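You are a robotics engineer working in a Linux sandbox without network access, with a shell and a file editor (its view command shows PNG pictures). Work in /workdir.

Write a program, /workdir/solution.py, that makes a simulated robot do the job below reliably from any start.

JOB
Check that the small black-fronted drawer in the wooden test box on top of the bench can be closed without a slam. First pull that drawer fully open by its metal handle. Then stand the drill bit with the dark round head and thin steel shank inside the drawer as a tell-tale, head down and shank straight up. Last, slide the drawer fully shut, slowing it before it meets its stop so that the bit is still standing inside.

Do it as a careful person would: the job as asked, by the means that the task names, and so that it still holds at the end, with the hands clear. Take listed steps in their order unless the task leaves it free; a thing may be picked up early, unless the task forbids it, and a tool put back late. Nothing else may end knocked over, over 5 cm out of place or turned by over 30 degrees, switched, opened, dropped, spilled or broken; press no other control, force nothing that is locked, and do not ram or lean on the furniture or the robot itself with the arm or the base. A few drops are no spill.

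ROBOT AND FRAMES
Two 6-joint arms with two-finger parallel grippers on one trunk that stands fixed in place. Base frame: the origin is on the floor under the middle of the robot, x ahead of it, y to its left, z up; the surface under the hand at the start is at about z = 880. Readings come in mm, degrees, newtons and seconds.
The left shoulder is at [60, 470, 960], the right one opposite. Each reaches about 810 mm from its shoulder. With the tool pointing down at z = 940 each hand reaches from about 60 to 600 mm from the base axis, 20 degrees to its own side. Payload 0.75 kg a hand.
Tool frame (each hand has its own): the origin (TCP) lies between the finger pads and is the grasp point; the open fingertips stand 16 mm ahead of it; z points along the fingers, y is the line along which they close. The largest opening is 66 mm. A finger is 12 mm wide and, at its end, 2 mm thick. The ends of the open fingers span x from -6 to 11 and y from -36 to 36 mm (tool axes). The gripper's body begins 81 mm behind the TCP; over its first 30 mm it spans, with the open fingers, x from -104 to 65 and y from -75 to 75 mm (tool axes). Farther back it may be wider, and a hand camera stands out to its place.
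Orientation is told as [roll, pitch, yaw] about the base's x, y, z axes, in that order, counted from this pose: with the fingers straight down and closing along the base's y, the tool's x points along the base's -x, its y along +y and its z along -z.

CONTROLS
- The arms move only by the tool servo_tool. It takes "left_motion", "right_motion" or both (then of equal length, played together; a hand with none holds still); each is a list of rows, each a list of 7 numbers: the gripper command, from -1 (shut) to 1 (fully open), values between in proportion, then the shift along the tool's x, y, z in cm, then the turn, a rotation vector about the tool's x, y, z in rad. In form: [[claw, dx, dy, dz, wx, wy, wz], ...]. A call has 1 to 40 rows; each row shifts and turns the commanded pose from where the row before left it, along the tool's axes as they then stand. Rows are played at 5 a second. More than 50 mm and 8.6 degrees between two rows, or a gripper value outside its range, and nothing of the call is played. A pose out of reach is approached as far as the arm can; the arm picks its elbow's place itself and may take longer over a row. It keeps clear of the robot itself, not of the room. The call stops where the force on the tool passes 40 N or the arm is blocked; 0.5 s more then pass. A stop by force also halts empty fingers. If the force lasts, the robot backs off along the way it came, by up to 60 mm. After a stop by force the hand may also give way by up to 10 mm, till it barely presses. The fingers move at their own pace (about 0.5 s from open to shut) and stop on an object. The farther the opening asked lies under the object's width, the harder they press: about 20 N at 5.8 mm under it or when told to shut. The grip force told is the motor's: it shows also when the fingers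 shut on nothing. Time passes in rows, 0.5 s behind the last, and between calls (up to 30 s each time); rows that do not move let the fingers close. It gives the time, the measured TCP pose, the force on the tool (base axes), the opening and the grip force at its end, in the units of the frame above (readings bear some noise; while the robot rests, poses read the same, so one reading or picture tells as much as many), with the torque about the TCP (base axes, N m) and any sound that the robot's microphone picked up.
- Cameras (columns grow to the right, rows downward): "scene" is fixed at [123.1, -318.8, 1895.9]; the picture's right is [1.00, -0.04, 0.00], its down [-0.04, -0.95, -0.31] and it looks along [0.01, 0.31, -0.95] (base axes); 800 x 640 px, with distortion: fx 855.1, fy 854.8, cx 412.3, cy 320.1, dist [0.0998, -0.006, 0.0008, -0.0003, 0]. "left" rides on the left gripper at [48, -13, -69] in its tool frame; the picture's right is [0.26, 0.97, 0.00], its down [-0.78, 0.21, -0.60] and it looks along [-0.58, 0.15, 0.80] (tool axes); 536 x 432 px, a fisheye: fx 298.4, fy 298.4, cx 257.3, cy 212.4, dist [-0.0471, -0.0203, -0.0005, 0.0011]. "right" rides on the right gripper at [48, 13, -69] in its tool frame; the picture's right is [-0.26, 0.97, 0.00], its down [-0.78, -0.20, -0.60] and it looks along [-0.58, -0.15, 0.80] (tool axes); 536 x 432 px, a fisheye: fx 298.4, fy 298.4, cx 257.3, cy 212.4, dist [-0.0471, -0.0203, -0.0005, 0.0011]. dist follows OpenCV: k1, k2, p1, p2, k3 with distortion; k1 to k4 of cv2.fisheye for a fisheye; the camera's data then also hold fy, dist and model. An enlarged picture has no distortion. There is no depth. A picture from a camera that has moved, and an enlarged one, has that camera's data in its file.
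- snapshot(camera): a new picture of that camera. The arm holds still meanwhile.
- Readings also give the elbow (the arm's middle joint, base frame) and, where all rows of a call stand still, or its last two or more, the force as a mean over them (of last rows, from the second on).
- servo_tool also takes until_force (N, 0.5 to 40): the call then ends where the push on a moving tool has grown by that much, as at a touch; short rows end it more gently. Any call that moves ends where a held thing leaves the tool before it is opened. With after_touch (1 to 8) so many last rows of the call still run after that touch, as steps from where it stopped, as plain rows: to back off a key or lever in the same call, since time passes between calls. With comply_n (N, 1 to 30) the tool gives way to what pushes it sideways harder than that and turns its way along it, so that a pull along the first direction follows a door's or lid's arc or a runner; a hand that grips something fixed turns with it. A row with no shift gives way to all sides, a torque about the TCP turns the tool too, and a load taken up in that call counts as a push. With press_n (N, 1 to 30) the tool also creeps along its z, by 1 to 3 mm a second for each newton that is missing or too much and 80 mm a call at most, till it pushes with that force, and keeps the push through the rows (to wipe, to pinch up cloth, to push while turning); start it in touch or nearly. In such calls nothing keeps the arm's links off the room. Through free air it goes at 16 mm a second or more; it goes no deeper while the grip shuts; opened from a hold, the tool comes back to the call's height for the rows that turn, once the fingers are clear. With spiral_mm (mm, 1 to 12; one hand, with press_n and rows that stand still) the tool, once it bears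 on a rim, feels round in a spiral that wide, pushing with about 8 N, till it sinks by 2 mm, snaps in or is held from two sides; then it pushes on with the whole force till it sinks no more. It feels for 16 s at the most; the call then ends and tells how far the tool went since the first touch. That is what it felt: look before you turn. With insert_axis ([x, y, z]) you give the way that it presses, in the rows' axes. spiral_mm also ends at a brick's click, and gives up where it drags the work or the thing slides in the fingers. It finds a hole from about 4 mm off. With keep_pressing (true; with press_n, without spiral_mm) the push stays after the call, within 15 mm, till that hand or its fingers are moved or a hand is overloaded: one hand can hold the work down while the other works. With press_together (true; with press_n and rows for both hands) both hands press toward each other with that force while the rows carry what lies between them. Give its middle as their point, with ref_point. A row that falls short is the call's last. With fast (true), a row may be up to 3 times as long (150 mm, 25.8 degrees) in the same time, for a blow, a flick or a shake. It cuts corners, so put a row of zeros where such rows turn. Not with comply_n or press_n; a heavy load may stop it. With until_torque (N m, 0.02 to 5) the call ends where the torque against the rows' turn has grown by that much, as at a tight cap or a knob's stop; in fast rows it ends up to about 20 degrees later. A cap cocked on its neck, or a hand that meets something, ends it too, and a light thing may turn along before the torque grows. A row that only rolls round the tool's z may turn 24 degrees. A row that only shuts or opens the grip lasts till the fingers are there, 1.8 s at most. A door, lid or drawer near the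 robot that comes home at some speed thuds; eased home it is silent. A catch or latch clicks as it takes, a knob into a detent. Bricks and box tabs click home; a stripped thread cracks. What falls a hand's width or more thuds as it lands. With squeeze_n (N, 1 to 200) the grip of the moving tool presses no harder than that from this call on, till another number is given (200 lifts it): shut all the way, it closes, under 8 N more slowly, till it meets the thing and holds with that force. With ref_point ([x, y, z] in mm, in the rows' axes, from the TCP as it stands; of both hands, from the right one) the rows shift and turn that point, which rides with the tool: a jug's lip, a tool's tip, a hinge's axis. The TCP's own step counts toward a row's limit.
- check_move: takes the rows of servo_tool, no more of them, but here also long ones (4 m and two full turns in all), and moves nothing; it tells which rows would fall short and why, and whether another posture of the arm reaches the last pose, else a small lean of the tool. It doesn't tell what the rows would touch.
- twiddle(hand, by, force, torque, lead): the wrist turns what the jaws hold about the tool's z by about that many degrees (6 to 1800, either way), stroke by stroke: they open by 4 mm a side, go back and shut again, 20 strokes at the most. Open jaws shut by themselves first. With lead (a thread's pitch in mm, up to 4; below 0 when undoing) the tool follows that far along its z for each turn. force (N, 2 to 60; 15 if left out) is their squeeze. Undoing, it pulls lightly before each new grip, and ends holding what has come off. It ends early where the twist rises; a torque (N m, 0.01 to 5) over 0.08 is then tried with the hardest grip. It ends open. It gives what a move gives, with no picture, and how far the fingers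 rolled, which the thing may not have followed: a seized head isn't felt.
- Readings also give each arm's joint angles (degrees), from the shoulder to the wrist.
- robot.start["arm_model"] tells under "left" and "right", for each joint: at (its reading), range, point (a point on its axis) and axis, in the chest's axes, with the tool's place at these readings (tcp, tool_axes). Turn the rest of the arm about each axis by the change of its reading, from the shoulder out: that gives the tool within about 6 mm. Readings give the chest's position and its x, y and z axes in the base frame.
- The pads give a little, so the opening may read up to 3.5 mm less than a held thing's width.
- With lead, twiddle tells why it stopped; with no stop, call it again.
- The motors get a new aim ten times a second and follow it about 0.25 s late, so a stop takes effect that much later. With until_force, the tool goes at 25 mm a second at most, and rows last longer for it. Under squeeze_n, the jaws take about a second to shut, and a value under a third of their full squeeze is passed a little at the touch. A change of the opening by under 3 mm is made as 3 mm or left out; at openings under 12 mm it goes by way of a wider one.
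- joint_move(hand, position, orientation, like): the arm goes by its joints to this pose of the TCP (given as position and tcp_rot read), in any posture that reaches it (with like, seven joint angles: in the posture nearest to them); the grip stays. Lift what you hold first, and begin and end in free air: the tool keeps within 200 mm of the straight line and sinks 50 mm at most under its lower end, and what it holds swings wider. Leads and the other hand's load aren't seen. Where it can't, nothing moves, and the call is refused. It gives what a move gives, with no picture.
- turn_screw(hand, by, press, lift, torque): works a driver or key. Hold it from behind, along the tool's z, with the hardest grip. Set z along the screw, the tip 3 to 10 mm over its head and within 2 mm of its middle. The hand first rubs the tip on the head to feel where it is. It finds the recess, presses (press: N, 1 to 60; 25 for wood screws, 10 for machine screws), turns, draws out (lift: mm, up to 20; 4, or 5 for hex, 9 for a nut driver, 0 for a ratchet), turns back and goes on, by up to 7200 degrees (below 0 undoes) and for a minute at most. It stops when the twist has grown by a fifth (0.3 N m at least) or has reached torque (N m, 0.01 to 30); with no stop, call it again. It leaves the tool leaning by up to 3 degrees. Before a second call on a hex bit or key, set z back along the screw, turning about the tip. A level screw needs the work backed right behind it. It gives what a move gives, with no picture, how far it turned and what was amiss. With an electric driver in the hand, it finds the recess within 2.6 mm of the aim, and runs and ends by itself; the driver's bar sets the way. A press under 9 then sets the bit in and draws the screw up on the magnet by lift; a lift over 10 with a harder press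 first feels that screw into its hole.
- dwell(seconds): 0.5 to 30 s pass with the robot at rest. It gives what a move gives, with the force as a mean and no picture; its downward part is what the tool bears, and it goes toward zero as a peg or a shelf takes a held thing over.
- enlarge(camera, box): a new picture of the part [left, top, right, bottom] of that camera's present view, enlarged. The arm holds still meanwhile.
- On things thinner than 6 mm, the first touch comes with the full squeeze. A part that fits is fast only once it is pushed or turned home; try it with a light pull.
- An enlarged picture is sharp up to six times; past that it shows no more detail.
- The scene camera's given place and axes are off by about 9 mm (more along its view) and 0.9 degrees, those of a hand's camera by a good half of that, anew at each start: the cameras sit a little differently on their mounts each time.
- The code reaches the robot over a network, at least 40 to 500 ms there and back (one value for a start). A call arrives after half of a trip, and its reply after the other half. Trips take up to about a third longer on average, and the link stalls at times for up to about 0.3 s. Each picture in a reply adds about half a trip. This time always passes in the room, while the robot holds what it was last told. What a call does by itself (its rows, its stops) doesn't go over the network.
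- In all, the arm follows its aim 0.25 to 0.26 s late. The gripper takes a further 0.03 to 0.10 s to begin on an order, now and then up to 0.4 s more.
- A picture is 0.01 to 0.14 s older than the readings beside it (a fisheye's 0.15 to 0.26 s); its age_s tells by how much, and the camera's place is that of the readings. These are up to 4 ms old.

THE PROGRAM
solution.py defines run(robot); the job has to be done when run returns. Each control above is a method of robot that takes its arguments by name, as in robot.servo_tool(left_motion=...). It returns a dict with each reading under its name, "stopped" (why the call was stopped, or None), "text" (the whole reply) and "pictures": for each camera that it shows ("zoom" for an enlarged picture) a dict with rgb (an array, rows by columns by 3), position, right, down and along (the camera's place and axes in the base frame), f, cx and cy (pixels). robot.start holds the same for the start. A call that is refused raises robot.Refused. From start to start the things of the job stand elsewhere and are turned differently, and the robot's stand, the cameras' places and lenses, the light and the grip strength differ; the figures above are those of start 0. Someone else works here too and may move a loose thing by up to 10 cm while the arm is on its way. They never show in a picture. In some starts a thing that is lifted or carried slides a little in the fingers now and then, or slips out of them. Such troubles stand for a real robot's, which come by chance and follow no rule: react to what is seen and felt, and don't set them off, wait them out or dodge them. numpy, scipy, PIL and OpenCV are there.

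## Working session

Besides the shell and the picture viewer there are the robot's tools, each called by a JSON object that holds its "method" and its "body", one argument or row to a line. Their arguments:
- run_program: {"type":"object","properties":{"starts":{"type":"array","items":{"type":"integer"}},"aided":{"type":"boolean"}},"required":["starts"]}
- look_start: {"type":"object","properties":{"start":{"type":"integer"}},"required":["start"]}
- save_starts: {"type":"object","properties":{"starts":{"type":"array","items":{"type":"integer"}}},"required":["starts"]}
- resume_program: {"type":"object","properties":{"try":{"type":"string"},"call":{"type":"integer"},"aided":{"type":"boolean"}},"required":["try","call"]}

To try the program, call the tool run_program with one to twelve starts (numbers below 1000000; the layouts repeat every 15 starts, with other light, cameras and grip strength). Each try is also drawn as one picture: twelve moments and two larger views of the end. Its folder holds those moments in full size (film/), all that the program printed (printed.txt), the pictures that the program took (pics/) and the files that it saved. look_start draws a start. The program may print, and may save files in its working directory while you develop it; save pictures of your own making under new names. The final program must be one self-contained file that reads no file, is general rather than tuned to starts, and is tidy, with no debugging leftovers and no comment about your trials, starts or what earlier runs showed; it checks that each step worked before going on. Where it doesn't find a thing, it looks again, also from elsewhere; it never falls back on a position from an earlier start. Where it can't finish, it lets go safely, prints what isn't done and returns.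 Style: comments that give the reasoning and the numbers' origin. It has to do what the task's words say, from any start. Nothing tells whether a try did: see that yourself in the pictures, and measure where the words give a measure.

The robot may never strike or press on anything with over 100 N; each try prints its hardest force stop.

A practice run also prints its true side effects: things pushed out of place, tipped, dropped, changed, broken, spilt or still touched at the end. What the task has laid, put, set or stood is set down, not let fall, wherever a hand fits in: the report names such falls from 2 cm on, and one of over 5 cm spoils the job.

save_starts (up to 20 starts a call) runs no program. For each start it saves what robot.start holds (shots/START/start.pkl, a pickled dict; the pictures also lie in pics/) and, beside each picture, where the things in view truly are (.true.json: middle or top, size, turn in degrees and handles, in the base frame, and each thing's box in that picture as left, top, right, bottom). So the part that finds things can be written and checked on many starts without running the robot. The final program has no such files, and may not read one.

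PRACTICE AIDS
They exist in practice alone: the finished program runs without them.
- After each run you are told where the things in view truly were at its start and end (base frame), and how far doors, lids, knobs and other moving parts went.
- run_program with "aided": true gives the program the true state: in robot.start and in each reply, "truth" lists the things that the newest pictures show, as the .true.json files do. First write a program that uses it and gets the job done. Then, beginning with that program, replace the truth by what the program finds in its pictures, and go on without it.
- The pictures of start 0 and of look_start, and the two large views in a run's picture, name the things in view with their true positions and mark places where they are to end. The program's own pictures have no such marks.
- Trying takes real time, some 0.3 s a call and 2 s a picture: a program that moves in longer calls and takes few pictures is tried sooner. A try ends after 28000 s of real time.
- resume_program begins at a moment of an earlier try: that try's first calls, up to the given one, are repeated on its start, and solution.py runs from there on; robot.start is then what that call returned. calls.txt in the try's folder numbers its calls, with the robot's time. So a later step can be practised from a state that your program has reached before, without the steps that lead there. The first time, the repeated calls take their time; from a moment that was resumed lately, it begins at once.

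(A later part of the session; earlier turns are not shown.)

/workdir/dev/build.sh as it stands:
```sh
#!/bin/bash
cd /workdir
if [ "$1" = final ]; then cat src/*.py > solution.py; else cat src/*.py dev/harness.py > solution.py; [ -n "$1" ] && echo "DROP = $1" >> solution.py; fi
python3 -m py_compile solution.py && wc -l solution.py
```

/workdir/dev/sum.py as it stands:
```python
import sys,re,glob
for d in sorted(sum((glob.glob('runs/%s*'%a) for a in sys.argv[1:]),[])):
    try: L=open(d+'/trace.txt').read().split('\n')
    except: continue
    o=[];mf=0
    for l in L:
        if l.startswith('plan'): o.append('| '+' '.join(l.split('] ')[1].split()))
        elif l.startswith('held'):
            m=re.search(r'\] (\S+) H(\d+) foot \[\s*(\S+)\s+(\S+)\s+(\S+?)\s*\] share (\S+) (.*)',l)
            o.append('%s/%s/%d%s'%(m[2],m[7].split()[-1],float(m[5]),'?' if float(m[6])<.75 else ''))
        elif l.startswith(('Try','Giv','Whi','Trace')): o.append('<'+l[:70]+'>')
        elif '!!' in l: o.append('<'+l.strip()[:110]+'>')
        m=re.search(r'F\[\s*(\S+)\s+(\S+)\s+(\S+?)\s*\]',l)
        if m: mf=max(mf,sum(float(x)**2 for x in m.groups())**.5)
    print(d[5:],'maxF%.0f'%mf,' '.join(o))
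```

{"method": "run_program", "body": {
  "starts": [181,182,183,185,186,187,188,189,192,180,184,194],
  "aided": true
}}

```text
start 181: the program ran to its end; ended at 309 s after 178 calls; force stops 0; side effects: none; picture: runs/046_start181/film.png
truly, at the start (base frame, mm): test drawer middle [523.0, 160.0, 937.0], slid to 0.0 (shut 0.0, open 220.0); 26 mm cup bit middle [261.0, -328.0, 914.0], turned 126.0 degrees; runner tester switch middle [397.0, -40.0, 978.0], turned to -0.0 degrees (shut 0.0, open 90.0); runner tester zero button middle [403.0, -40.0, 920.0], slid to -0.0 (shut 0.0, open 5.0); grooved carcass middle [370.0, 502.0, 927.0], turned 180.0 degrees; branding press ram middle [469.0, -310.0, 1043.0], slid to -0.0 (shut 0.0, open 44.0); blank plaque middle [289.0, -442.0, 889.0], turned -90.0 degrees; dowels drawer middle [444.0, 94.0, 716.0], slid to 0.0 (shut 0.0, open 336.0); die heater switch middle [347.0, -465.0, 928.0], turned to -0.0 degrees (shut 0.0, open 90.0)
truly, at the end (base frame, mm): test drawer middle [523.0, 160.0, 937.0], slid to -0.0 (shut 0.0, open 220.0); 26 mm cup bit middle [507.0, 133.0, 953.0], turned -153.0 degrees; runner tester switch middle [397.0, -40.0, 978.0], turned to -0.0 degrees (shut 0.0, open 90.0); runner tester zero button middle [403.0, -40.0, 920.0], slid to -0.0 (shut 0.0, open 5.0); branding press ram middle [469.0, -310.0, 1043.0], slid to -0.0 (shut 0.0, open 44.0); dowels drawer middle [444.0, 94.0, 716.0], slid to 0.0 (shut 0.0, open 336.0); grooved carcass middle [370.0, 502.0, 927.0], turned 180.0 degrees; blank plaque middle [289.0, -442.0, 889.0], turned -90.0 degrees; die heater switch middle [347.0, -465.0, 928.0], turned to -0.0 degrees (shut 0.0, open 90.0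)
truly, parts that move: test drawer slides from 0 (shut) to 220 (open) mm: 0 at the start, 0 to 220 on the way, -0 at the end; runner tester switch turns from 0 (shut) to 90 (open) degrees: -0 at the start, -0 to -0 on the way, -0 at the end; runner tester zero button slides from 0 (shut) to 5 (open) mm: -0 at the start, -0 to -0 on the way, -0 at the end; branding press ram slides from 0 (shut) to 44 (open) mm: -0 at the start, -0 to -0 on the way, -0 at the end; dowels drawer slides from 0 (shut) to 336 (open) mm: 0 at the start, 0 to 0 on the way, 0 at the end; die heater switch turns from 0 (shut) to 90 (open) degrees: -0 at the start, -0 to -0 on the way, -0 at the end; screws drawer slides from 0 (shut) to 336 (open) mm: 0 at the start, 0 to 0 on the way, 0 at the end; latches drawer slides from 0 (shut) to 336 (open) mm: 0 at the start, 0 to 0 on the way, 0 at the end

start 182: the program ran to its end; ended at 206 s after 119 calls; force stops 0; side effects: none; picture: runs/046_start182/film.png
truly, at the start (base frame, mm): test drawer middle [623.0, 160.0, 937.0], slid to 0.0 (shut 0.0, open 220.0); 26 mm cup bit middle [481.0, -5.0, 914.0], turned -17.0 degrees; runner tester switch middle [497.0, -40.0, 978.0], turned to -0.0 degrees (shut 0.0, open 90.0); runner tester zero button middle [503.0, -40.0, 920.0], slid to -0.0 (shut 0.0, open 5.0); blank plaque middle [389.0, -209.0, 889.0], turned -90.0 degrees; grooved carcass middle [470.0, 502.0, 927.0], turned 180.0 degrees; dowels drawer middle [544.0, 94.0, 716.0], slid to 0.0 (shut 0.0, open 336.0)
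truly, at the end (base frame, mm): test drawer middle [623.0, 160.0, 937.0], slid to -0.0 (shut 0.0, open 220.0); 26 mm cup bit middle [599.0, 134.0, 953.0], turned 66.0 degrees; runner tester switch middle [497.0, -40.0, 978.0], turned to -0.0 degrees (shut 0.0, open 90.0); blank plaque middle [389.0, -209.0, 889.0], turned -90.0 degrees; runner tester zero button middle [503.0, -40.0, 920.0], slid to -0.0 (shut 0.0, open 5.0); branding press ram middle [569.0, -310.0, 1043.0], slid to -0.0 (shut 0.0, open 44.0); dowels drawer middle [544.0, 94.0, 716.0], slid to 0.0 (shut 0.0, open 336.0); grooved carcass middle [470.0, 502.0, 927.0], turned 180.0 degrees; die heater switch middle [447.0, -465.0, 928.0], turned to -0.0 degrees (shut 0.0, open 90.0); branding press lever middle [573.0, -365.0, 1280.0], turned to -0.0 degrees (shut 0.0, open 80.0)
truly, parts that move: test drawer slides from 0 (shut) to 220 (open) mm: 0 at the start, 0 to 220 on the way, -0 at the end; runner tester switch turns from 0 (shut) to 90 (open) degrees: -0 at the start, -0 to -0 on the way, -0 at the end; runner tester zero button slides from 0 (shut) to 5 (open) mm: -0 at the start, -0 to -0 on the way, -0 at the end; dowels drawer slides from 0 (shut) to 336 (open) mm: 0 at the start, 0 to 0 on the way, 0 at the end; branding press ram slides from 0 (shut) to 44 (open) mm: -0 at the start, -0 to -0 on the way, -0 at the end; die heater switch turns from 0 (shut) to 90 (open) degrees: -0 at the start, -0 to -0 on the way, -0 at the end; branding press lever turns from 0 (shut) to 80 (open) degrees: -0 at the start, -0 to -0 on the way, -0 at the end; thickness gauge ram slides from 0 (shut) to 45 (open) mm: 0 at the start, 0 to 0 on the way, 0 at the end

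start 183: the program ran to its end; ended at 176 s after 109 calls; force stops 0; side effects: none; picture: runs/046_start183/film.png
truly, at the start (base frame, mm): test drawer middle [573.0, 160.0, 937.0], slid to 0.0 (shut 0.0, open 220.0); 26 mm cup bit middle [329.0, -76.0, 914.0], turned 36.0 degrees; runner tester switch middle [447.0, -40.0, 978.0], turned to -0.0 degrees (shut 0.0, open 90.0); runner tester zero button middle [453.0, -40.0, 920.0], slid to -0.0 (shut 0.0, open 5.0); blank plaque middle [339.0, -164.0, 889.0], turned -90.0 degrees; grooved carcass middle [420.0, 502.0, 927.0], turned 180.0 degrees; branding press ram middle [519.0, -310.0, 1043.0], slid to -0.0 (shut 0.0, open 44.0); dowels drawer middle [494.0, 94.0, 716.0], slid to 0.0 (shut 0.0, open 336.0); mortised block middle [640.0, 482.0, 899.0], turned 180.0 degrees
truly, at the end (base frame, mm): test drawer middle [573.0, 160.0, 937.0], slid to -0.0 (shut 0.0, open 220.0); 26 mm cup bit middle [556.0, 125.0, 953.0], turned 65.0 degrees; blank plaque middle [339.0, -164.0, 889.0], turned -90.0 degrees; runner tester switch middle [447.0, -40.0, 978.0], turned to -0.0 degrees (shut 0.0, open 90.0); runner tester zero button middle [453.0, -40.0, 920.0], slid to -0.0 (shut 0.0, open 5.0); branding press ram middle [519.0, -310.0, 1043.0], slid to -0.0 (shut 0.0, open 44.0); dowels drawer middle [494.0, 94.0, 716.0], slid to 0.0 (shut 0.0, open 336.0); grooved carcass middle [420.0, 502.0, 927.0], turned 180.0 degrees; die heater switch middle [397.0, -465.0, 928.0], turned to -0.0 degrees (shut 0.0, open 90.0); branding press lever middle [523.0, -365.0, 1280.0], turned to -0.0 degrees (shut 0.0, open 80.0); mortised block middle [640.0, 482.0, 899.0], turned 180.0 degrees
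truly, parts that move: test drawer slides from 0 (shut) to 220 (open) mm: 0 at the start, 0 to 220 on the way, -0 at the end; runner tester switch turns from 0 (shut) to 90 (open) degrees: -0 at the start, -0 to -0 on the way, -0 at the end; runner tester zero button slides from 0 (shut) to 5 (open) mm: -0 at the start, -0 to -0 on the way, -0 at the end; branding press ram slides from 0 (shut) to 44 (open) mm: -0 at the start, -0 to -0 on the way, -0 at the end; dowels drawer slides from 0 (shut) to 336 (open) mm: 0 at the start, 0 to 0 on the way, 0 at the end; branding press lever turns from 0 (shut) to 80 (open) degrees: -0 at the start, -0 to -0 on the way, -0 at the end; die heater switch turns from 0 (shut) to 90 (open) degrees: -0 at the start, -0 to -0 on the way, -0 at the end; screws drawer slides from 0 (shut) to 336 (open) mm: 0 at the start, 0 to 0 on the way, 0 at the end

start 185: the program ran to its end; ended at 177 s after 111 calls; force stops 0; side effects: none; picture: runs/046_start185/film.png
truly, at the start (base frame, mm): test drawer middle [573.0, 110.0, 937.0], slid to 0.0 (shut 0.0, open 220.0); 26 mm cup bit middle [385.0, -74.0, 914.0], turned 124.0 degrees; runner tester switch middle [447.0, -90.0, 978.0], turned to -0.0 degrees (shut 0.0, open 90.0); runner tester zero button middle [453.0, -90.0, 920.0], slid to -0.0 (shut 0.0, open 5.0); blank plaque middle [339.0, -294.0, 889.0], turned -90.0 degrees; grooved carcass middle [420.0, 452.0, 927.0], turned 180.0 degrees; branding press ram middle [519.0, -360.0, 1043.0], slid to -0.0 (shut 0.0, open 44.0); dowels drawer middle [494.0, 44.0, 716.0], slid to 0.0 (shut 0.0, open 336.0)
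truly, at the end (base frame, mm): test drawer middle [573.0, 110.0, 937.0], slid to -0.0 (shut 0.0, open 220.0); 26 mm cup bit middle [586.0, 129.0, 953.0], turned 178.0 degrees; runner tester switch middle [447.0, -90.0, 978.0], turned to -0.0 degrees (shut 0.0, open 90.0); runner tester zero button middle [453.0, -90.0, 920.0], slid to -0.0 (shut 0.0, open 5.0); blank plaque middle [339.0, -294.0, 889.0], turned -90.0 degrees; branding press ram middle [519.0, -360.0, 1043.0], slid to -0.0 (shut 0.0, open 44.0); dowels drawer middle [494.0, 44.0, 716.0], slid to 0.0 (shut 0.0, open 336.0); grooved carcass middle [420.0, 452.0, 927.0], turned 180.0 degrees; die heater switch middle [397.0, -515.0, 928.0], turned to -0.0 degrees (shut 0.0, open 90.0); branding press lever middle [523.0, -415.0, 1280.0], turned to -0.0 degrees (shut 0.0, open 80.0)
truly, parts that move: test drawer slides from 0 (shut) to 220 (open) mm: 0 at the start, 0 to 220 on the way, -0 at the end; runner tester switch turns from 0 (shut) to 90 (open) degrees: -0 at the start, -0 to -0 on the way, -0 at the end; runner tester zero button slides from 0 (shut) to 5 (open) mm: -0 at the start, -0 to -0 on the way, -0 at the end; branding press ram slides from 0 (shut) to 44 (open) mm: -0 at the start, -0 to -0 on the way, -0 at the end; dowels drawer slides from 0 (shut) to 336 (open) mm: 0 at the start, 0 to 0 on the way, 0 at the end; die heater switch turns from 0 (shut) to 90 (open) degrees: -0 at the start, -0 to -0 on the way, -0 at the end; branding press lever turns from 0 (shut) to 80 (open) degrees: -0 at the start, -0 to -0 on the way, -0 at the end; screws drawer slides from 0 (shut) to 336 (open) mm: 0 at the start, 0 to 0 on the way, 0 at the end

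start 186: the program ran to its end; ended at 192 s after 114 calls; force stops 0; side effects: none; picture: runs/046_start186/film.png
truly, at the start (base frame, mm): test drawer middle [523.0, 160.0, 937.0], slid to 0.0 (shut 0.0, open 220.0); 26 mm cup bit middle [359.0, -197.0, 914.0], turned 110.0 degrees; runner tester switch middle [397.0, -40.0, 978.0], turned to -0.0 degrees (shut 0.0, open 90.0); runner tester zero button middle [403.0, -40.0, 920.0], slid to -0.0 (shut 0.0, open 5.0); grooved carcass middle [370.0, 502.0, 927.0], turned 180.0 degrees; dowels drawer middle [444.0, 94.0, 716.0], slid to 0.0 (shut 0.0, open 336.0); cable sleeve middle [540.0, 592.0, 894.0], turned -180.0 degrees; die heater switch middle [347.0, -465.0, 928.0], turned to -0.0 degrees (shut 0.0, open 90.0)
truly, at the end (base frame, mm): test drawer middle [523.0, 160.0, 937.0], slid to -0.0 (shut 0.0, open 220.0); 26 mm cup bit middle [505.0, 115.0, 953.0], turned 150.0 degrees; runner tester switch middle [397.0, -40.0, 978.0], turned to -0.0 degrees (shut 0.0, open 90.0); runner tester zero button middle [403.0, -40.0, 920.0], slid to -0.0 (shut 0.0, open 5.0); branding press ram middle [469.0, -310.0, 1043.0], slid to -0.0 (shut 0.0, open 44.0); dowels drawer middle [444.0, 94.0, 716.0], slid to 0.0 (shut 0.0, open 336.0); grooved carcass middle [370.0, 502.0, 927.0], turned 180.0 degrees; die heater switch middle [347.0, -465.0, 928.0], turned to -0.0 degrees (shut 0.0, open 90.0); branding press lever middle [473.0, -365.0, 1280.0], turned to -0.0 degrees (shut 0.0, open 80.0); blank plaque middle [289.0, -480.0, 889.0], turned -90.0 degrees
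truly, parts that move: test drawer slides from 0 (shut) to 220 (open) mm: 0 at the start, 0 to 220 on the way, -0 at the end; runner tester switch turns from 0 (shut) to 90 (open) degrees: -0 at the start, -0 to -0 on the way, -0 at the end; runner tester zero button slides from 0 (shut) to 5 (open) mm: -0 at the start, -0 to -0 on the way, -0 at the end; dowels drawer slides from 0 (shut) to 336 (open) mm: 0 at the start, 0 to 0 on the way, 0 at the end; die heater switch turns from 0 (shut) to 90 (open) degrees: -0 at the start, -0 to -0 on the way, -0 at the end; branding press ram slides from 0 (shut) to 44 (open) mm: -0 at the start, -0 to -0 on the way, -0 at the end; branding press lever turns from 0 (shut) to 80 (open) degrees: -0 at the start, -0 to -0 on the way, -0 at the end; thickness gauge ram slides from 0 (shut) to 45 (open) mm: 0 at the start, 0 to 0 on the way, 0 at the end

start 187: the program ran to its end; ended at 290 s after 142 calls; force stops 0; side effects: none; picture: runs/046_start187/film.png
truly, at the start (base frame, mm): test drawer middle [523.0, 160.0, 937.0], slid to 0.0 (shut 0.0, open 220.0); 26 mm cup bit middle [267.0, -131.0, 914.0], turned 87.0 degrees; runner tester switch middle [397.0, -40.0, 978.0], turned to -0.0 degrees (shut 0.0, open 90.0); runner tester zero button middle [403.0, -40.0, 920.0], slid to -0.0 (shut 0.0, open 5.0); blank plaque middle [289.0, -208.0, 889.0], turned -90.0 degrees; grooved carcass middle [370.0, 502.0, 927.0], turned 180.0 degrees; branding press ram middle [469.0, -310.0, 1043.0], slid to -0.0 (shut 0.0, open 44.0); dowels drawer middle [444.0, 94.0, 716.0], slid to 0.0 (shut 0.0, open 336.0)
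truly, at the end (base frame, mm): test drawer middle [523.0, 160.0, 937.0], slid to -0.0 (shut 0.0, open 220.0); 26 mm cup bit middle [494.0, 126.0, 953.0], turned 134.0 degrees; runner tester switch middle [397.0, -40.0, 978.0], turned to -0.0 degrees (shut 0.0, open 90.0); runner tester zero button middle [403.0, -40.0, 920.0], slid to -0.0 (shut 0.0, open 5.0); blank plaque middle [289.0, -208.0, 889.0], turned -90.0 degrees; branding press ram middle [469.0, -310.0, 1043.0], slid to -0.0 (shut 0.0, open 44.0); dowels drawer middle [444.0, 94.0, 716.0], slid to 0.0 (shut 0.0, open 336.0); grooved carcass middle [370.0, 502.0, 927.0], turned 180.0 degrees; branding press lever middle [473.0, -365.0, 1280.0], turned to -0.0 degrees (shut 0.0, open 80.0); die heater switch middle [347.0, -465.0, 928.0], turned to -0.0 degrees (shut 0.0, open 90.0)
truly, parts that move: test drawer slides from 0 (shut) to 220 (open) mm: 0 at the start, 0 to 220 on the way, -0 at the end; runner tester switch turns from 0 (shut) to 90 (open) degrees: -0 at the start, -0 to -0 on the way, -0 at the end; runner tester zero button slides from 0 (shut) to 5 (open) mm: -0 at the start, -0 to -0 on the way, -0 at the end; branding press ram slides from 0 (shut) to 44 (open) mm: -0 at the start, -0 to -0 on the way, -0 at the end; dowels drawer slides from 0 (shut) to 336 (open) mm: 0 at the start, 0 to 0 on the way, 0 at the end; die heater switch turns from 0 (shut) to 90 (open) degrees: -0 at the start, -0 to -0 on the way, -0 at the end; branding press lever turns from 0 (shut) to 80 (open) degrees: -0 at the start, -0 to -0 on the way, -0 at the end; screws drawer slides from 0 (shut) to 336 (open) mm: 0 at the start, 0 to 0 on the way, 0 at the end

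start 188: the program ran to its end; ended at 266 s after 162 calls; force stops 0; side effects: none; picture: runs/046_start188/film.png
truly, at the start (base frame, mm): test drawer middle [523.0, 160.0, 937.0], slid to 0.0 (shut 0.0, open 220.0); 26 mm cup bit middle [401.0, -183.0, 914.0], turned 46.0 degrees; runner tester switch middle [397.0, -40.0, 978.0], turned to -0.0 degrees (shut 0.0, open 90.0); runner tester zero button middle [403.0, -40.0, 920.0], slid to -0.0 (shut 0.0, open 5.0); branding press ram middle [469.0, -310.0, 1043.0], slid to -0.0 (shut 0.0, open 44.0); blank plaque middle [289.0, -326.0, 889.0], turned -90.0 degrees; dowels drawer middle [444.0, 94.0, 716.0], slid to 0.0 (shut 0.0, open 336.0); die heater switch middle [347.0, -465.0, 928.0], turned to -0.0 degrees (shut 0.0, open 90.0)
truly, at the end (base frame, mm): test drawer middle [523.0, 160.0, 937.0], slid to -0.0 (shut 0.0, open 220.0); 26 mm cup bit middle [516.0, 128.0, 953.0], turned 93.0 degrees; runner tester switch middle [397.0, -40.0, 978.0], turned to -0.0 degrees (shut 0.0, open 90.0); runner tester zero button middle [403.0, -40.0, 920.0], slid to -0.0 (shut 0.0, open 5.0); blank plaque middle [289.0, -326.0, 889.0], turned -90.0 degrees; branding press ram middle [469.0, -310.0, 1043.0], slid to -0.0 (shut 0.0, open 44.0); dowels drawer middle [444.0, 94.0, 716.0], slid to 0.0 (shut 0.0, open 336.0); grooved carcass middle [370.0, 502.0, 927.0], turned 180.0 degrees; die heater switch middle [347.0, -465.0, 928.0], turned to -0.0 degrees (shut 0.0, open 90.0); branding press lever middle [473.0, -365.0, 1280.0], turned to -0.0 degrees (shut 0.0, open 80.0)
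truly, parts that move: test drawer slides from 0 (shut) to 220 (open) mm: 0 at the start, 0 to 220 on the way, -0 at the end; runner tester switch turns from 0 (shut) to 90 (open) degrees: -0 at the start, -0 to -0 on the way, -0 at the end; runner tester zero button slides from 0 (shut) to 5 (open) mm: -0 at the start, -0 to -0 on the way, -0 at the end; branding press ram slides from 0 (shut) to 44 (open) mm: -0 at the start, -0 to -0 on the way, -0 at the end; dowels drawer slides from 0 (shut) to 336 (open) mm: 0 at the start, 0 to 0 on the way, 0 at the end; die heater switch turns from 0 (shut) to 90 (open) degrees: -0 at the start, -0 to -0 on the way, -0 at the end; branding press lever turns from 0 (shut) to 80 (open) degrees: -0 at the start, -0 to -0 on the way, -0 at the end; thickness gauge ram slides from 0 (shut) to 45 (open) mm: 0 at the start, 0 to 0 on the way, 0 at the end

start 189: the program ran to its end; ended at 187 s after 109 calls; force stops 0; side effects: none; picture: runs/046_start189/film.png
truly, at the start (base frame, mm): test drawer middle [523.0, 160.0, 937.0], slid to 0.0 (shut 0.0, open 220.0); 26 mm cup bit middle [325.0, -325.0, 914.0], turned -129.0 degrees; runner tester switch middle [397.0, -40.0, 978.0], turned to -0.0 degrees (shut 0.0, open 90.0); runner tester zero button middle [403.0, -40.0, 920.0], slid to -0.0 (shut 0.0, open 5.0); branding press ram middle [469.0, -310.0, 1043.0], slid to -0.0 (shut 0.0, open 44.0); grooved carcass middle [370.0, 502.0, 927.0], turned 180.0 degrees; blank plaque middle [289.0, -423.0, 889.0], turned -90.0 degrees; branding press lever middle [473.0, -365.0, 1280.0], turned to -0.0 degrees (shut 0.0, open 80.0); dowels drawer middle [444.0, 94.0, 716.0], slid to 0.0 (shut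 0.0, open 336.0); die heater switch middle [347.0, -465.0, 928.0], turned to -0.0 degrees (shut 0.0, open 90.0)
truly, at the end (base frame, mm): test drawer middle [523.0, 160.0, 937.0], slid to -0.0 (shut 0.0, open 220.0); 26 mm cup bit middle [509.0, 127.0, 953.0], turned -45.0 degrees; runner tester switch middle [397.0, -40.0, 978.0], turned to -0.0 degrees (shut 0.0, open 90.0); runner tester zero button middle [403.0, -40.0, 920.0], slid to -0.0 (shut 0.0, open 5.0); branding press ram middle [469.0, -310.0, 1043.0], slid to -0.0 (shut 0.0, open 44.0); dowels drawer middle [444.0, 94.0, 716.0], slid to 0.0 (shut 0.0, open 336.0); grooved carcass middle [370.0, 502.0, 927.0], turned 180.0 degrees; blank plaque middle [289.0, -423.0, 889.0], turned -90.0 degrees; die heater switch middle [347.0, -465.0, 928.0], turned to -0.0 degrees (shut 0.0, open 90.0); branding press lever middle [473.0, -365.0, 1280.0], turned to -0.0 degrees (shut 0.0, open 80.0); mortised block middle [590.0, 482.0, 899.0], turned 180.0 degrees
truly, parts that move: test drawer slides from 0 (shut) to 220 (open) mm: 0 at the start, 0 to 220 on the way, -0 at the end; runner tester switch turns from 0 (shut) to 90 (open) degrees: -0 at the start, -0 to -0 on the way, -0 at the end; runner tester zero button slides from 0 (shut) to 5 (open) mm: -0 at the start, -0 to -0 on the way, -0 at the end; branding press ram slides from 0 (shut) to 44 (open) mm: -0 at the start, -0 to -0 on the way, -0 at the end; branding press lever turns from 0 (shut) to 80 (open) degrees: -0 at the start, -0 to -0 on the way, -0 at the end; dowels drawer slides from 0 (shut) to 336 (open) mm: 0 at the start, 0 to 0 on the way, 0 at the end; die heater switch turns from 0 (shut) to 90 (open) degrees: -0 at the start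, -0 to -0 on the way, -0 at the end; screws drawer slides from 0 (shut) to 336 (open) mm: 0 at the start, 0 to 0 on the way, 0 at the end

start 192: the program ran to its end; ended at 196 s after 109 calls; force stops 0; side effects: none; picture: runs/046_start192/film.png
truly, at the start (base frame, mm): test drawer middle [523.0, 160.0, 937.0], slid to 0.0 (shut 0.0, open 220.0); 26 mm cup bit middle [308.0, -256.0, 914.0], turned 130.0 degrees; runner tester switch middle [397.0, -40.0, 978.0], turned to -0.0 degrees (shut 0.0, open 90.0); runner tester zero button middle [403.0, -40.0, 920.0], slid to -0.0 (shut 0.0, open 5.0); branding press ram middle [469.0, -310.0, 1043.0], slid to -0.0 (shut 0.0, open 44.0); blank plaque middle [289.0, -407.0, 889.0], turned -90.0 degrees; dowels drawer middle [444.0, 94.0, 716.0], slid to 0.0 (shut 0.0, open 336.0); die heater switch middle [347.0, -465.0, 928.0], turned to -0.0 degrees (shut 0.0, open 90.0)
truly, at the end (base frame, mm): test drawer middle [523.0, 160.0, 937.0], slid to -0.0 (shut 0.0, open 220.0); 26 mm cup bit middle [501.0, 129.0, 953.0], turned -166.0 degrees; runner tester switch middle [397.0, -40.0, 978.0], turned to -0.0 degrees (shut 0.0, open 90.0); runner tester zero button middle [403.0, -40.0, 920.0], slid to -0.0 (shut 0.0, open 5.0); branding press ram middle [469.0, -310.0, 1043.0], slid to -0.0 (shut 0.0, open 44.0); dowels drawer middle [444.0, 94.0, 716.0], slid to 0.0 (shut 0.0, open 336.0); blank plaque middle [289.0, -407.0, 889.0], turned -90.0 degrees; die heater switch middle [347.0, -465.0, 928.0], turned to -0.0 degrees (shut 0.0, open 90.0); branding press lever middle [473.0, -365.0, 1280.0], turned to -0.0 degrees (shut 0.0, open 80.0)
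truly, parts that move: test drawer slides from 0 (shut) to 220 (open) mm: 0 at the start, 0 to 220 on the way, -0 at the end; runner tester switch turns from 0 (shut) to 90 (open) degrees: -0 at the start, -0 to -0 on the way, -0 at the end; runner tester zero button slides from 0 (shut) to 5 (open) mm: -0 at the start, -0 to -0 on the way, -0 at the end; branding press ram slides from 0 (shut) to 44 (open) mm: -0 at the start, -0 to -0 on the way, -0 at the end; dowels drawer slides from 0 (shut) to 336 (open) mm: 0 at the start, 0 to 0 on the way, 0 at the end; die heater switch turns from 0 (shut) to 90 (open) degrees: -0 at the start, -0 to -0 on the way, -0 at the end; branding press lever turns from 0 (shut) to 80 (open) degrees: -0 at the start, -0 to -0 on the way, -0 at the end; screws drawer slides from 0 (shut) to 336 (open) mm: 0 at the start, 0 to 0 on the way, 0 at the end

start 180: the program ran to its end; ended at 196 s after 105 calls; force stops 0; side effects: none; picture: runs/046_start180/film.png
truly, at the start (base frame, mm): test drawer middle [523.0, 110.0, 937.0], slid to 0.0 (shut 0.0, open 220.0); 26 mm cup bit middle [291.0, -266.0, 914.0], turned -130.0 degrees; runner tester switch middle [397.0, -90.0, 978.0], turned to -0.0 degrees (shut 0.0, open 90.0); runner tester zero button middle [403.0, -90.0, 920.0], slid to -0.0 (shut 0.0, open 5.0); branding press ram middle [469.0, -360.0, 1043.0], slid to -0.0 (shut 0.0, open 44.0); blank plaque middle [289.0, -435.0, 889.0], turned -90.0 degrees; dowels drawer middle [444.0, 44.0, 716.0], slid to 0.0 (shut 0.0, open 336.0)
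truly, at the end (base frame, mm): test drawer middle [523.0, 110.0, 937.0], slid to -0.0 (shut 0.0, open 220.0); 26 mm cup bit middle [534.0, 129.0, 953.0], turned -110.0 degrees; runner tester switch middle [397.0, -90.0, 978.0], turned to -0.0 degrees (shut 0.0, open 90.0); runner tester zero button middle [403.0, -90.0, 920.0], slid to -0.0 (shut 0.0, open 5.0); branding press ram middle [469.0, -360.0, 1043.0], slid to -0.0 (shut 0.0, open 44.0); dowels drawer middle [444.0, 44.0, 716.0], slid to 0.0 (shut 0.0, open 336.0); blank plaque middle [289.0, -435.0, 889.0], turned -90.0 degrees; die heater switch middle [347.0, -515.0, 928.0], turned to -0.0 degrees (shut 0.0, open 90.0); branding press lever middle [473.0, -415.0, 1280.0], turned to -0.0 degrees (shut 0.0, open 80.0)
truly, parts that move: test drawer slides from 0 (shut) to 220 (open) mm: 0 at the start, 0 to 220 on the way, -0 at the end; runner tester switch turns from 0 (shut) to 90 (open) degrees: -0 at the start, -0 to -0 on the way, -0 at the end; runner tester zero button slides from 0 (shut) to 5 (open) mm: -0 at the start, -0 to -0 on the way, -0 at the end; branding press ram slides from 0 (shut) to 44 (open) mm: -0 at the start, -0 to -0 on the way, -0 at the end; dowels drawer slides from 0 (shut) to 336 (open) mm: 0 at the start, 0 to 0 on the way, 0 at the end; die heater switch turns from 0 (shut) to 90 (open) degrees: -0 at the start, -0 to -0 on the way, -0 at the end; branding press lever turns from 0 (shut) to 80 (open) degrees: -0 at the start, -0 to -0 on the way, -0 at the end; screws drawer slides from 0 (shut) to 336 (open) mm: 0 at the start, 0 to 0 on the way, 0 at the end

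start 184: the program ran to its end; ended at 173 s after 111 calls; force stops 0; side effects: none; picture: runs/046_start184/film.png
truly, at the start (base frame, mm): test drawer middle [623.0, 60.0, 937.0], slid to 0.0 (shut 0.0, open 220.0); 26 mm cup bit middle [391.0, -118.0, 914.0], turned 97.0 degrees; runner tester switch middle [497.0, -140.0, 978.0], turned to -0.0 degrees (shut 0.0, open 90.0); blank plaque middle [389.0, -219.0, 889.0], turned -90.0 degrees; runner tester zero button middle [503.0, -140.0, 920.0], slid to -0.0 (shut 0.0, open 5.0); grooved carcass middle [470.0, 402.0, 927.0], turned 180.0 degrees
truly, at the end (base frame, mm): test drawer middle [623.0, 60.0, 937.0], slid to -0.0 (shut 0.0, open 220.0); 26 mm cup bit middle [635.0, 79.0, 953.0], turned 133.0 degrees; blank plaque middle [389.0, -219.0, 889.0], turned -90.0 degrees; runner tester switch middle [497.0, -140.0, 978.0], turned to -0.0 degrees (shut 0.0, open 90.0); runner tester zero button middle [503.0, -140.0, 920.0], slid to -0.0 (shut 0.0, open 5.0); dowels drawer middle [544.0, -6.0, 716.0], slid to 0.0 (shut 0.0, open 336.0); branding press ram middle [569.0, -410.0, 1043.0], slid to -0.0 (shut 0.0, open 44.0); grooved carcass middle [470.0, 402.0, 927.0], turned 180.0 degrees; die heater switch middle [447.0, -565.0, 928.0], turned to -0.0 degrees (shut 0.0, open 90.0); branding press lever middle [573.0, -465.0, 1280.0], turned to -0.0 degrees (shut 0.0, open 80.0)
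truly, parts that move: test drawer slides from 0 (shut) to 220 (open) mm: 0 at the start, 0 to 220 on the way, -0 at the end; runner tester switch turns from 0 (shut) to 90 (open) degrees: -0 at the start, -0 to -0 on the way, -0 at the end; runner tester zero button slides from 0 (shut) to 5 (open) mm: -0 at the start, -0 to -0 on the way, -0 at the end; branding press ram slides from 0 (shut) to 44 (open) mm: -0 at the start, -0 to -0 on the way, -0 at the end; dowels drawer slides from 0 (shut) to 336 (open) mm: 0 at the start, 0 to 0 on the way, 0 at the end; branding press lever turns from 0 (shut) to 80 (open) degrees: -0 at the start, -0 to -0 on the way, -0 at the end; die heater switch turns from 0 (shut) to 90 (open) degrees: -0 at the start, -0 to -0 on the way, -0 at the end; screws drawer slides from 0 (shut) to 336 (open) mm: 0 at the start, 0 to 0 on the way, 0 at the end

start 194: the program ran to its end; ended at 223 s after 108 calls; force stops 0; side effects: none; picture: runs/046_start194/film.png
truly, at the start (base frame, mm): test drawer middle [523.0, 110.0, 937.0], slid to 0.0 (shut 0.0, open 220.0); 26 mm cup bit middle [257.0, -420.0, 914.0], turned -118.0 degrees; runner tester switch middle [397.0, -90.0, 978.0], turned to -0.0 degrees (shut 0.0, open 90.0); white divider middle [370.0, 642.0, 887.0], turned 180.0 degrees; runner tester zero button middle [403.0, -90.0, 920.0], slid to -0.0 (shut 0.0, open 5.0); grooved carcass middle [370.0, 452.0, 927.0], turned 180.0 degrees; cable hole sample middle [570.0, 652.0, 890.0], turned 180.0 degrees; cable sleeve middle [540.0, 542.0, 894.0], turned -180.0 degrees; branding press ram middle [469.0, -360.0, 1043.0], slid to -0.0 (shut 0.0, open 44.0); tenon test piece middle [630.0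, 542.0, 925.0], turned 180.0 degrees; mortised block middle [590.0, 432.0, 899.0], turned 180.0 degrees; crimping press lever middle [737.0, 510.0, 1120.0], turned to -0.0 degrees (shut 0.0, open 80.0); die heater switch middle [347.0, -515.0, 928.0], turned to -0.0 degrees (shut 0.0, open 90.0)
truly, at the end (base frame, mm): test drawer middle [523.0, 110.0, 937.0], slid to -0.0 (shut 0.0, open 220.0); 26 mm cup bit middle [530.0, 127.0, 953.0], turned -49.0 degrees; runner tester switch middle [397.0, -90.0, 978.0], turned to -0.0 degrees (shut 0.0, open 90.0); runner tester zero button middle [403.0, -90.0, 920.0], slid to -0.0 (shut 0.0, open 5.0); dowels drawer middle [444.0, 44.0, 716.0], slid to 0.0 (shut 0.0, open 336.0); branding press ram middle [469.0, -360.0, 1043.0], slid to -0.0 (shut 0.0, open 44.0); die heater switch middle [347.0, -515.0, 928.0], turned to -0.0 degrees (shut 0.0, open 90.0); branding press lever middle [473.0, -415.0, 1280.0], turned to -0.0 degrees (shut 0.0, open 80.0); blank plaque middle [289.0, -525.0, 889.0], turned -90.0 degrees
truly, parts that move: test drawer slides from 0 (shut) to 220 (open) mm: 0 at the start, 0 to 220 on the way, -0 at the end; runner tester switch turns from 0 (shut) to 90 (open) degrees: -0 at the start, -0 to -0 on the way, -0 at the end; runner tester zero button slides from 0 (shut) to 5 (open) mm: -0 at the start, -0 to -0 on the way, -0 at the end; branding press ram slides from 0 (shut) to 44 (open) mm: -0 at the start, -0 to -0 on the way, -0 at the end; crimping press lever turns from 0 (shut) to 80 (open) degrees: -0 at the start, -0 to -0 on the way, -0 at the end; die heater switch turns from 0 (shut) to 90 (open) degrees: -0 at the start, -0 to -0 on the way, -0 at the end; dowels drawer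 slides from 0 (shut) to 336 (open) mm: 0 at the start, 0 to 0 on the way, 0 at the end; branding press lever turns from 0 (shut) to 80 (open) degrees: -0 at the start, -0 to -0 on the way, -0 at the end
```

```bash
cd /workdir; python3 dev/sum.py 046 | cut -c1-700; for d in runs/046*; do echo $d; grep "^place" $d/trace.txt | tail -1; grep -B3 "R let_go<set_down" $d/trace.txt | tail -4 | grep -v "^   \|bit err" | cut -c1-150; done
```

```text
046_start180 maxF31 | h35 t32 H36 room29.9 s0 | h40 t32 H36 room41.7 s0 36/0/-73 36/1/-40 36/2/-34 36/2/21 36/2/19 36/2/-8 36/0/-28
046_start181 maxF29 | h0 t34 H44 room55.6 s0 | h10 t34 H44 room58.4 s0 44/1/-69 55/2/-49 55/3/-44 55/4/-52 53/6/-67 | h10 t34 H44 room37.4 s0 | h10 t34 H44 room47.2 s0 44/0/-68 67/0/-62 67/3/-42 67/3/-51 66/1/-68 | h30 t34 H44 room20.1 s0 | h10 t34 H44 room41.4 s0 44/0/-67 44/1/-35 45/8/-39? 45/8/24 45/7/19 45/7/-11 45/3/-37
046_start182 maxF32 | h0 t48 H36 room-4.4 s0 | h-5 t48 H52 room-0.9 s0 52/1/-74 52/1/-46 52/1/-52 53/2/-52 53/1/-43 54/3/-33 53/2/24 53/2/18 53/3/-5 53/2/-26
046_start183 maxF32 | h50 t38 H52 room77.2 s0 | h50 t38 H52 room70.8 s0 52/2/-72 52/1/-47 52/6/-36 52/6/27 52/5/20 52/5/-7 52/3/-28?
046_start184 maxF32 | h25 t34 H36 room48.1 s0 | h25 t34 H36 room58.6 s0 36/0/-71 36/2/-46 36/1/-46 36/2/-43 36/4/-38 36/3/16 36/4/17 36/4/-10 36/0/-32
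046_start185 maxF38 | h0 t38 H36 room22.2 s0 | h0 t38 H36 room28.1 s0 36/0/-72 36/3/-51 36/2/-51 36/1/-49 36/1/-44 36/3/-37 37/6/19 37/6/14 37/7/-9 37/2/-30
046_start186 maxF38 | h40 t28 H52 room10.3 s0 | h45 t28 H52 room10.3 s0 52/0/-71 52/1/-45 52/1/-44 53/0/-35 52/1/21 52/1/19 52/0/-16 52/0/-30
046_start187 maxF31 | h45 t32 H44 room92.2 s0 | h45 t32 H44 room83.9 s0 44/1/-70 69/0/-67 69/0/-52 69/2/-53 69/1/-68 | h45 t32 H44 room92.6 s0 | h50 t32 H44 room82.1 s0 44/1/-67 44/2/-42 44/4/-33 44/3/26 44/3/18 44/3/-11 44/0/-27?
046_start188 maxF30 | h10 t28 H52 room10.1 s0 | h20 t30 H52 room10.3 s0 52/1/-72 74/1/-65 74/0/-52 74/1/-52 74/1/-68 | h20 t30 H44 room7.5 s0 | h15 t30 H52 room12.4 s0 52/1/-67 52/1/-42 52/1/-41 56/4/-37 56/5/25 56/5/20 56/3/-4 56/2/-34
046_start189 maxF28 | h0 t28 H52 room12.6 s0 | h0 t32 H52 room17.5 s0 52/0/-72 53/1/-41? 55/3/-33 55/3/23 55/3/20 55/3/-5 56/0/-31
046_start192 maxF31 | h0 t34 H52 room20.3 s0 | h35 t34 H52 room19.9 s0 52/1/-70 52/2/-36 55/4/-37 55/3/28 55/3/22 54/3/-8 55/0/-35
046_start194 maxF30 | h-5 t32 H36 room55.6 s0 | h0 t32 H36 room67.8 s0 36/1/-75 36/2/-35 36/2/-34 36/2/22 36/3/21 36/2/-8 36/0/-24
runs/046_start180
place r10.9 [-50.  16. -29.] h60 t34 H35 room18.1 s0 [-50.  16. -29.]
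 69 R feel<set_down            t131 p[323.4 124.  956.6] lag[ -0.   -3.9 -15.8] r1.6 F[ 8 17 12] g8.7 f31
 70 R feel<set_down            t133 p[323.1 122.9 956.8] lag[ 0.3 -2.8 -8.7] r1.2 F[ -5 -11  -1] g8.7 f31
held [20.1 -0.5 30.2] 36.1 H36 foot [-49.8  19.5 -28.5] share 0.88 [314.0, 130.0, 953.0] 0
 72 R let_go<set_down          t135 p[321.8 121.7 956.1] lag[ 1.6 -1.6 -8. ] r0.6 F[ -6 -13  -1] g31.7 f0
runs/046_start181
place r6.5 [-82. -34. -29.] h90 t38 H44 room8.5 s0 [-82. -34. -29.]
140 R feel<set_down            t244 p[284.2 144.5 963.9] lag[ -0.9  -5.  -14.1] r1.6 F[ 4 10 10] g6.2 f33
141 R feel<set_down            t245 p[283.7 143.8 963.6] lag[-0.4 -4.3 -6.3] r1.2 F[ -4 -11   0] g6.2 f33
held [34.  -0.2 30.6] 49.6 H45 foot [-82.4 -34.5 -37.8] share 0.98 [287.0, 132.0, 954.0] 3
143 R let_go<set_down          t247 p[283.7 143.5 963.2] lag[-0.4 -4.  -5.9] r1.1 F[0 0 4] g32.2 f0
runs/046_start182
place r5.9 [-82. -34. -29.] h80 t44 H53 room9.2 s0 [-82. -34. -29.]
 81 R feel<set_down            t141 p[380.  140.3 976.7] lag[ -0.5  -1.8 -18.2] r2.1 F[12 16 13] g8.8 f20
 82 R feel<set_down            t142 p[379.3 139.2 976.4] lag[  0.2  -0.7 -11.2] r1.6 F[-3 -6  1] g8.8 f20
held [38.  -0.3 34.3] 53.2 H53 foot [-83.1 -31.2 -26.1] share 0.86 [379.0, 134.0, 954.0] 2
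 84 R let_go<set_down          t144 p[377.9 138.8 977.1] lag[  1.6  -0.3 -11.9] r1.5 F[-11 -16  -5] g31.9 f0
runs/046_start183
place r7.0 [-82. -34. -29.] h90 t42 H51 room10.8 s0 [-82. -34. -29.]
 70 R feel<set_down            t114 p[336.3 131.8 979.6] lag[ -3.   -1.3 -16.8] r1.4 F[ 6 10 11] g6.4 f32
 71 R feel<set_down            t116 p[335.6 130.9 979.3] lag[-2.3 -0.4 -9.7] r0.9 F[-10 -16  -1] g6.2 f32
held [35.7 -0.6 37.1] 44.4 H52 foot [-77.7 -31.1 -28.2] share 0.05 [337.0, 123.0, 954.0] 3
 73 R let_go<set_down          t117 p[335.5 130.8 979. ] lag[-2.2 -0.3 -9.4] r0.8 F[ 0 -3  3] g32.3 f0
runs/046_start184
place r9.8 [-50.  16. -29.] h60 t36 H35 room15.3 s0 [-50.  16. -29.]
 73 R feel<set_down            t114 p[412.4  85.7 959.1] lag[ -0.5  -2.2 -13.3] r1.3 F[ 6  8 10] g8.9 f23
 74 R feel<set_down            t116 p[412.3  85.7 959.1] lag[-0.4 -2.2 -6.6] r1.3 F[-1 -2  2] g8.9 f23
held [21.7 -0.7 28.5] 38.9 H36 foot [-50.6  18.8 -32.3] share 0.97 [415.0, 79.0, 953.0] 0
 76 R let_go<set_down          t117 p[411.   83.8 957.5] lag[ 0.9 -0.3 -5. ] r0.5 F[-4 -7  0] g31.9 f0
runs/046_start185
place r7.7 [-50.  16. -29.] h60 t40 H36 room10.5 s0 [-50.  16. -29.]
 74 R feel<set_down            t118 p[369.4 137.5 959.3] lag[  0.5  -2.5 -15.2] r1.6 F[ 9 19 10] g5.6 f21
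 75 R feel<set_down            t119 p[369.5 136.9 959.2] lag[ 0.4 -1.9 -9. ] r1.3 F[-2 -4  1] g5.6 f21
held [27.4 -0.1 21.8] 52.9 H37 foot [-50.9  14.4 -30.7] share 0.83 [365.0, 127.0, 954.0] 2
 77 R let_go<set_down          t122 p[369.3 136.7 959.2] lag[ 0.6 -1.7 -9. ] r1.2 F[0 2 1] g31.8 f0
runs/046_start186
place r9.9 [-82. -44. -29.] h80 t28 H52 room13.9 s0 [-82. -44. -29.]
 75 R feel<set_down            t128 p[287.9 117.7 976.9] lag[-2.2  0.5 -2.9] r0.9 F[12 27 12] g8.7 f31
 76 R feel<set_down            t130 p[287.1 116.5 977. ] lag[-1.4  1.7  1.3] r0.6 F[ -6 -13  -5] g8.7 f31
held [27.2  0.2 47.5] 28.7 H52 foot [-81.  -42.9 -30.5] share 0.96 [285.0, 116.0, 954.0] 0
 78 R let_go<set_down          t132 p[286.7 115.8 977.6] lag[-1.   2.4  0.7] r0.5 F[-1 -4  0] g31.6 f0
runs/046_start187
place r7.6 [-82. -34. -29.] h90 t36 H44 room10.1 s0 [-82. -34. -29.]
103 R feel<set_down            t212 p[274.3 138.4 977.5] lag[ -0.6  -2.1 -15.1] r1.3 F[ 6 12 12] g8.6 f33
104 R feel<set_down            t214 p[273.7 137.  977.2] lag[ 0.  -0.7 -7.9] r0.9 F[ -7 -16  -3] g8.6 f33
held [26.7 -0.7 35.6] 36.8 H44 foot [-82.5 -34.  -27.2] share 0.49 [275.0, 126.0, 954.0] 0
106 R let_go<set_down          t216 p[273.2 135.8 976.6] lag[ 0.5  0.5 -7.3] r0.7 F[ -8 -18  -4] g31.7 f0
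runs/046_start188
place r10.5 [-74. -34. -29.] h80 t30 H51 room18.5 s0 [-74. -34. -29.]
123 R feel<set_down            t202 p[304.4 124.2 972.1] lag[ -2.5  -1.1 -14.4] r1.7 F[10 21 13] g8.7 f33
124 R feel<set_down            t203 p[303.6 122.7 972.5] lag[-1.7  0.4 -8.7] r1.1 F[-10 -25  -6] g8.7 f34
held [29.4  0.4 48.7] 33.0 H56 foot [-73.5 -34.6 -34.4] share 0.96 [295.0, 128.0, 954.0] 2
126 R let_go<set_down          t205 p[302.9 123.1 972.1] lag[-1.   0.  -8.3] r1.1 F[-1 -5  2] g31.7 f0
runs/046_start189
place r10.8 [-74. -34. -29.] h90 t34 H53 room19.3 s0 [-74. -34. -29.]
 70 R feel<set_down            t122 p[288.1 132.5 978.6] lag[  0.4  -1.  -15.5] r1.4 F[ 9 18 13] g8.5 f33
 71 R feel<set_down            t123 p[287.8 131.9 978.6] lag[ 0.7 -0.4 -8.5] r1.1 F[0 0 3] g8.5 f33
held [33.2 -0.6 43.9] 37.1 H56 foot [-75.9 -34.9 -31.4] share 0.97 [289.0, 127.0, 953.0] 0
 73 R let_go<set_down          t125 p[287.5 129.8 977. ] lag[ 1.   1.7 -6.9] r0.8 F[4 6 4] g31.6 f0
runs/046_start192
place r9.7 [-82. -34. -29.] h90 t36 H52 room16.4 s0 [-82. -34. -29.]
 72 R feel<set_down            t130 p[277.6 135.2 975.6] lag[  1.2  -1.2 -16. ] r1.7 F[ 8 16 12] g8.9 f33
 73 R feel<set_down            t132 p[277.3 134.4 975.5] lag[ 1.5 -0.4 -8.7] r1.4 F[-2 -5  1] g8.9 f33
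held [32.9 -0.5 43.6] 39.8 H55 foot [-84.3 -35.2 -35.6] share 0.78 [282.0, 129.0, 954.0] 0
 75 R let_go<set_down          t134 p[276.4 132.7 974. ] lag[ 2.4  1.3 -7.2] r0.9 F[-3 -6  1] g31.8 f0
runs/046_start194
place r9.7 [-50.  16. -29.] h60 t36 H35 room15.4 s0 [-50.  16. -29.]
 70 R feel<set_down            t150 p[313.4 122.7 963.3] lag[  0.6  -2.6 -15.4] r1.3 F[ 2  8 11] g8.7 f33
 71 R feel<set_down            t152 p[313.5 122.7 963.3] lag[ 0.5 -2.6 -8.7] r1.3 F[-2 -2  2] g8.7 f33
held [19.1 -0.4 30.6] 38.5 H36 foot [-51.7  17.5 -24. ] share 0.86 [311.0, 127.0, 953.0] 0
 73 R let_go<set_down          t154 p[313.2 122.7 963. ] lag[ 0.8 -2.6 -8.4] r1.3 F[ 5 13  4] g31.7 f0
```

```bash
cd /workdir; cp -r src src_bak6; dev/build.sh "('tray',0,0,(8,20))"
```

```text
1460 solution.py
```

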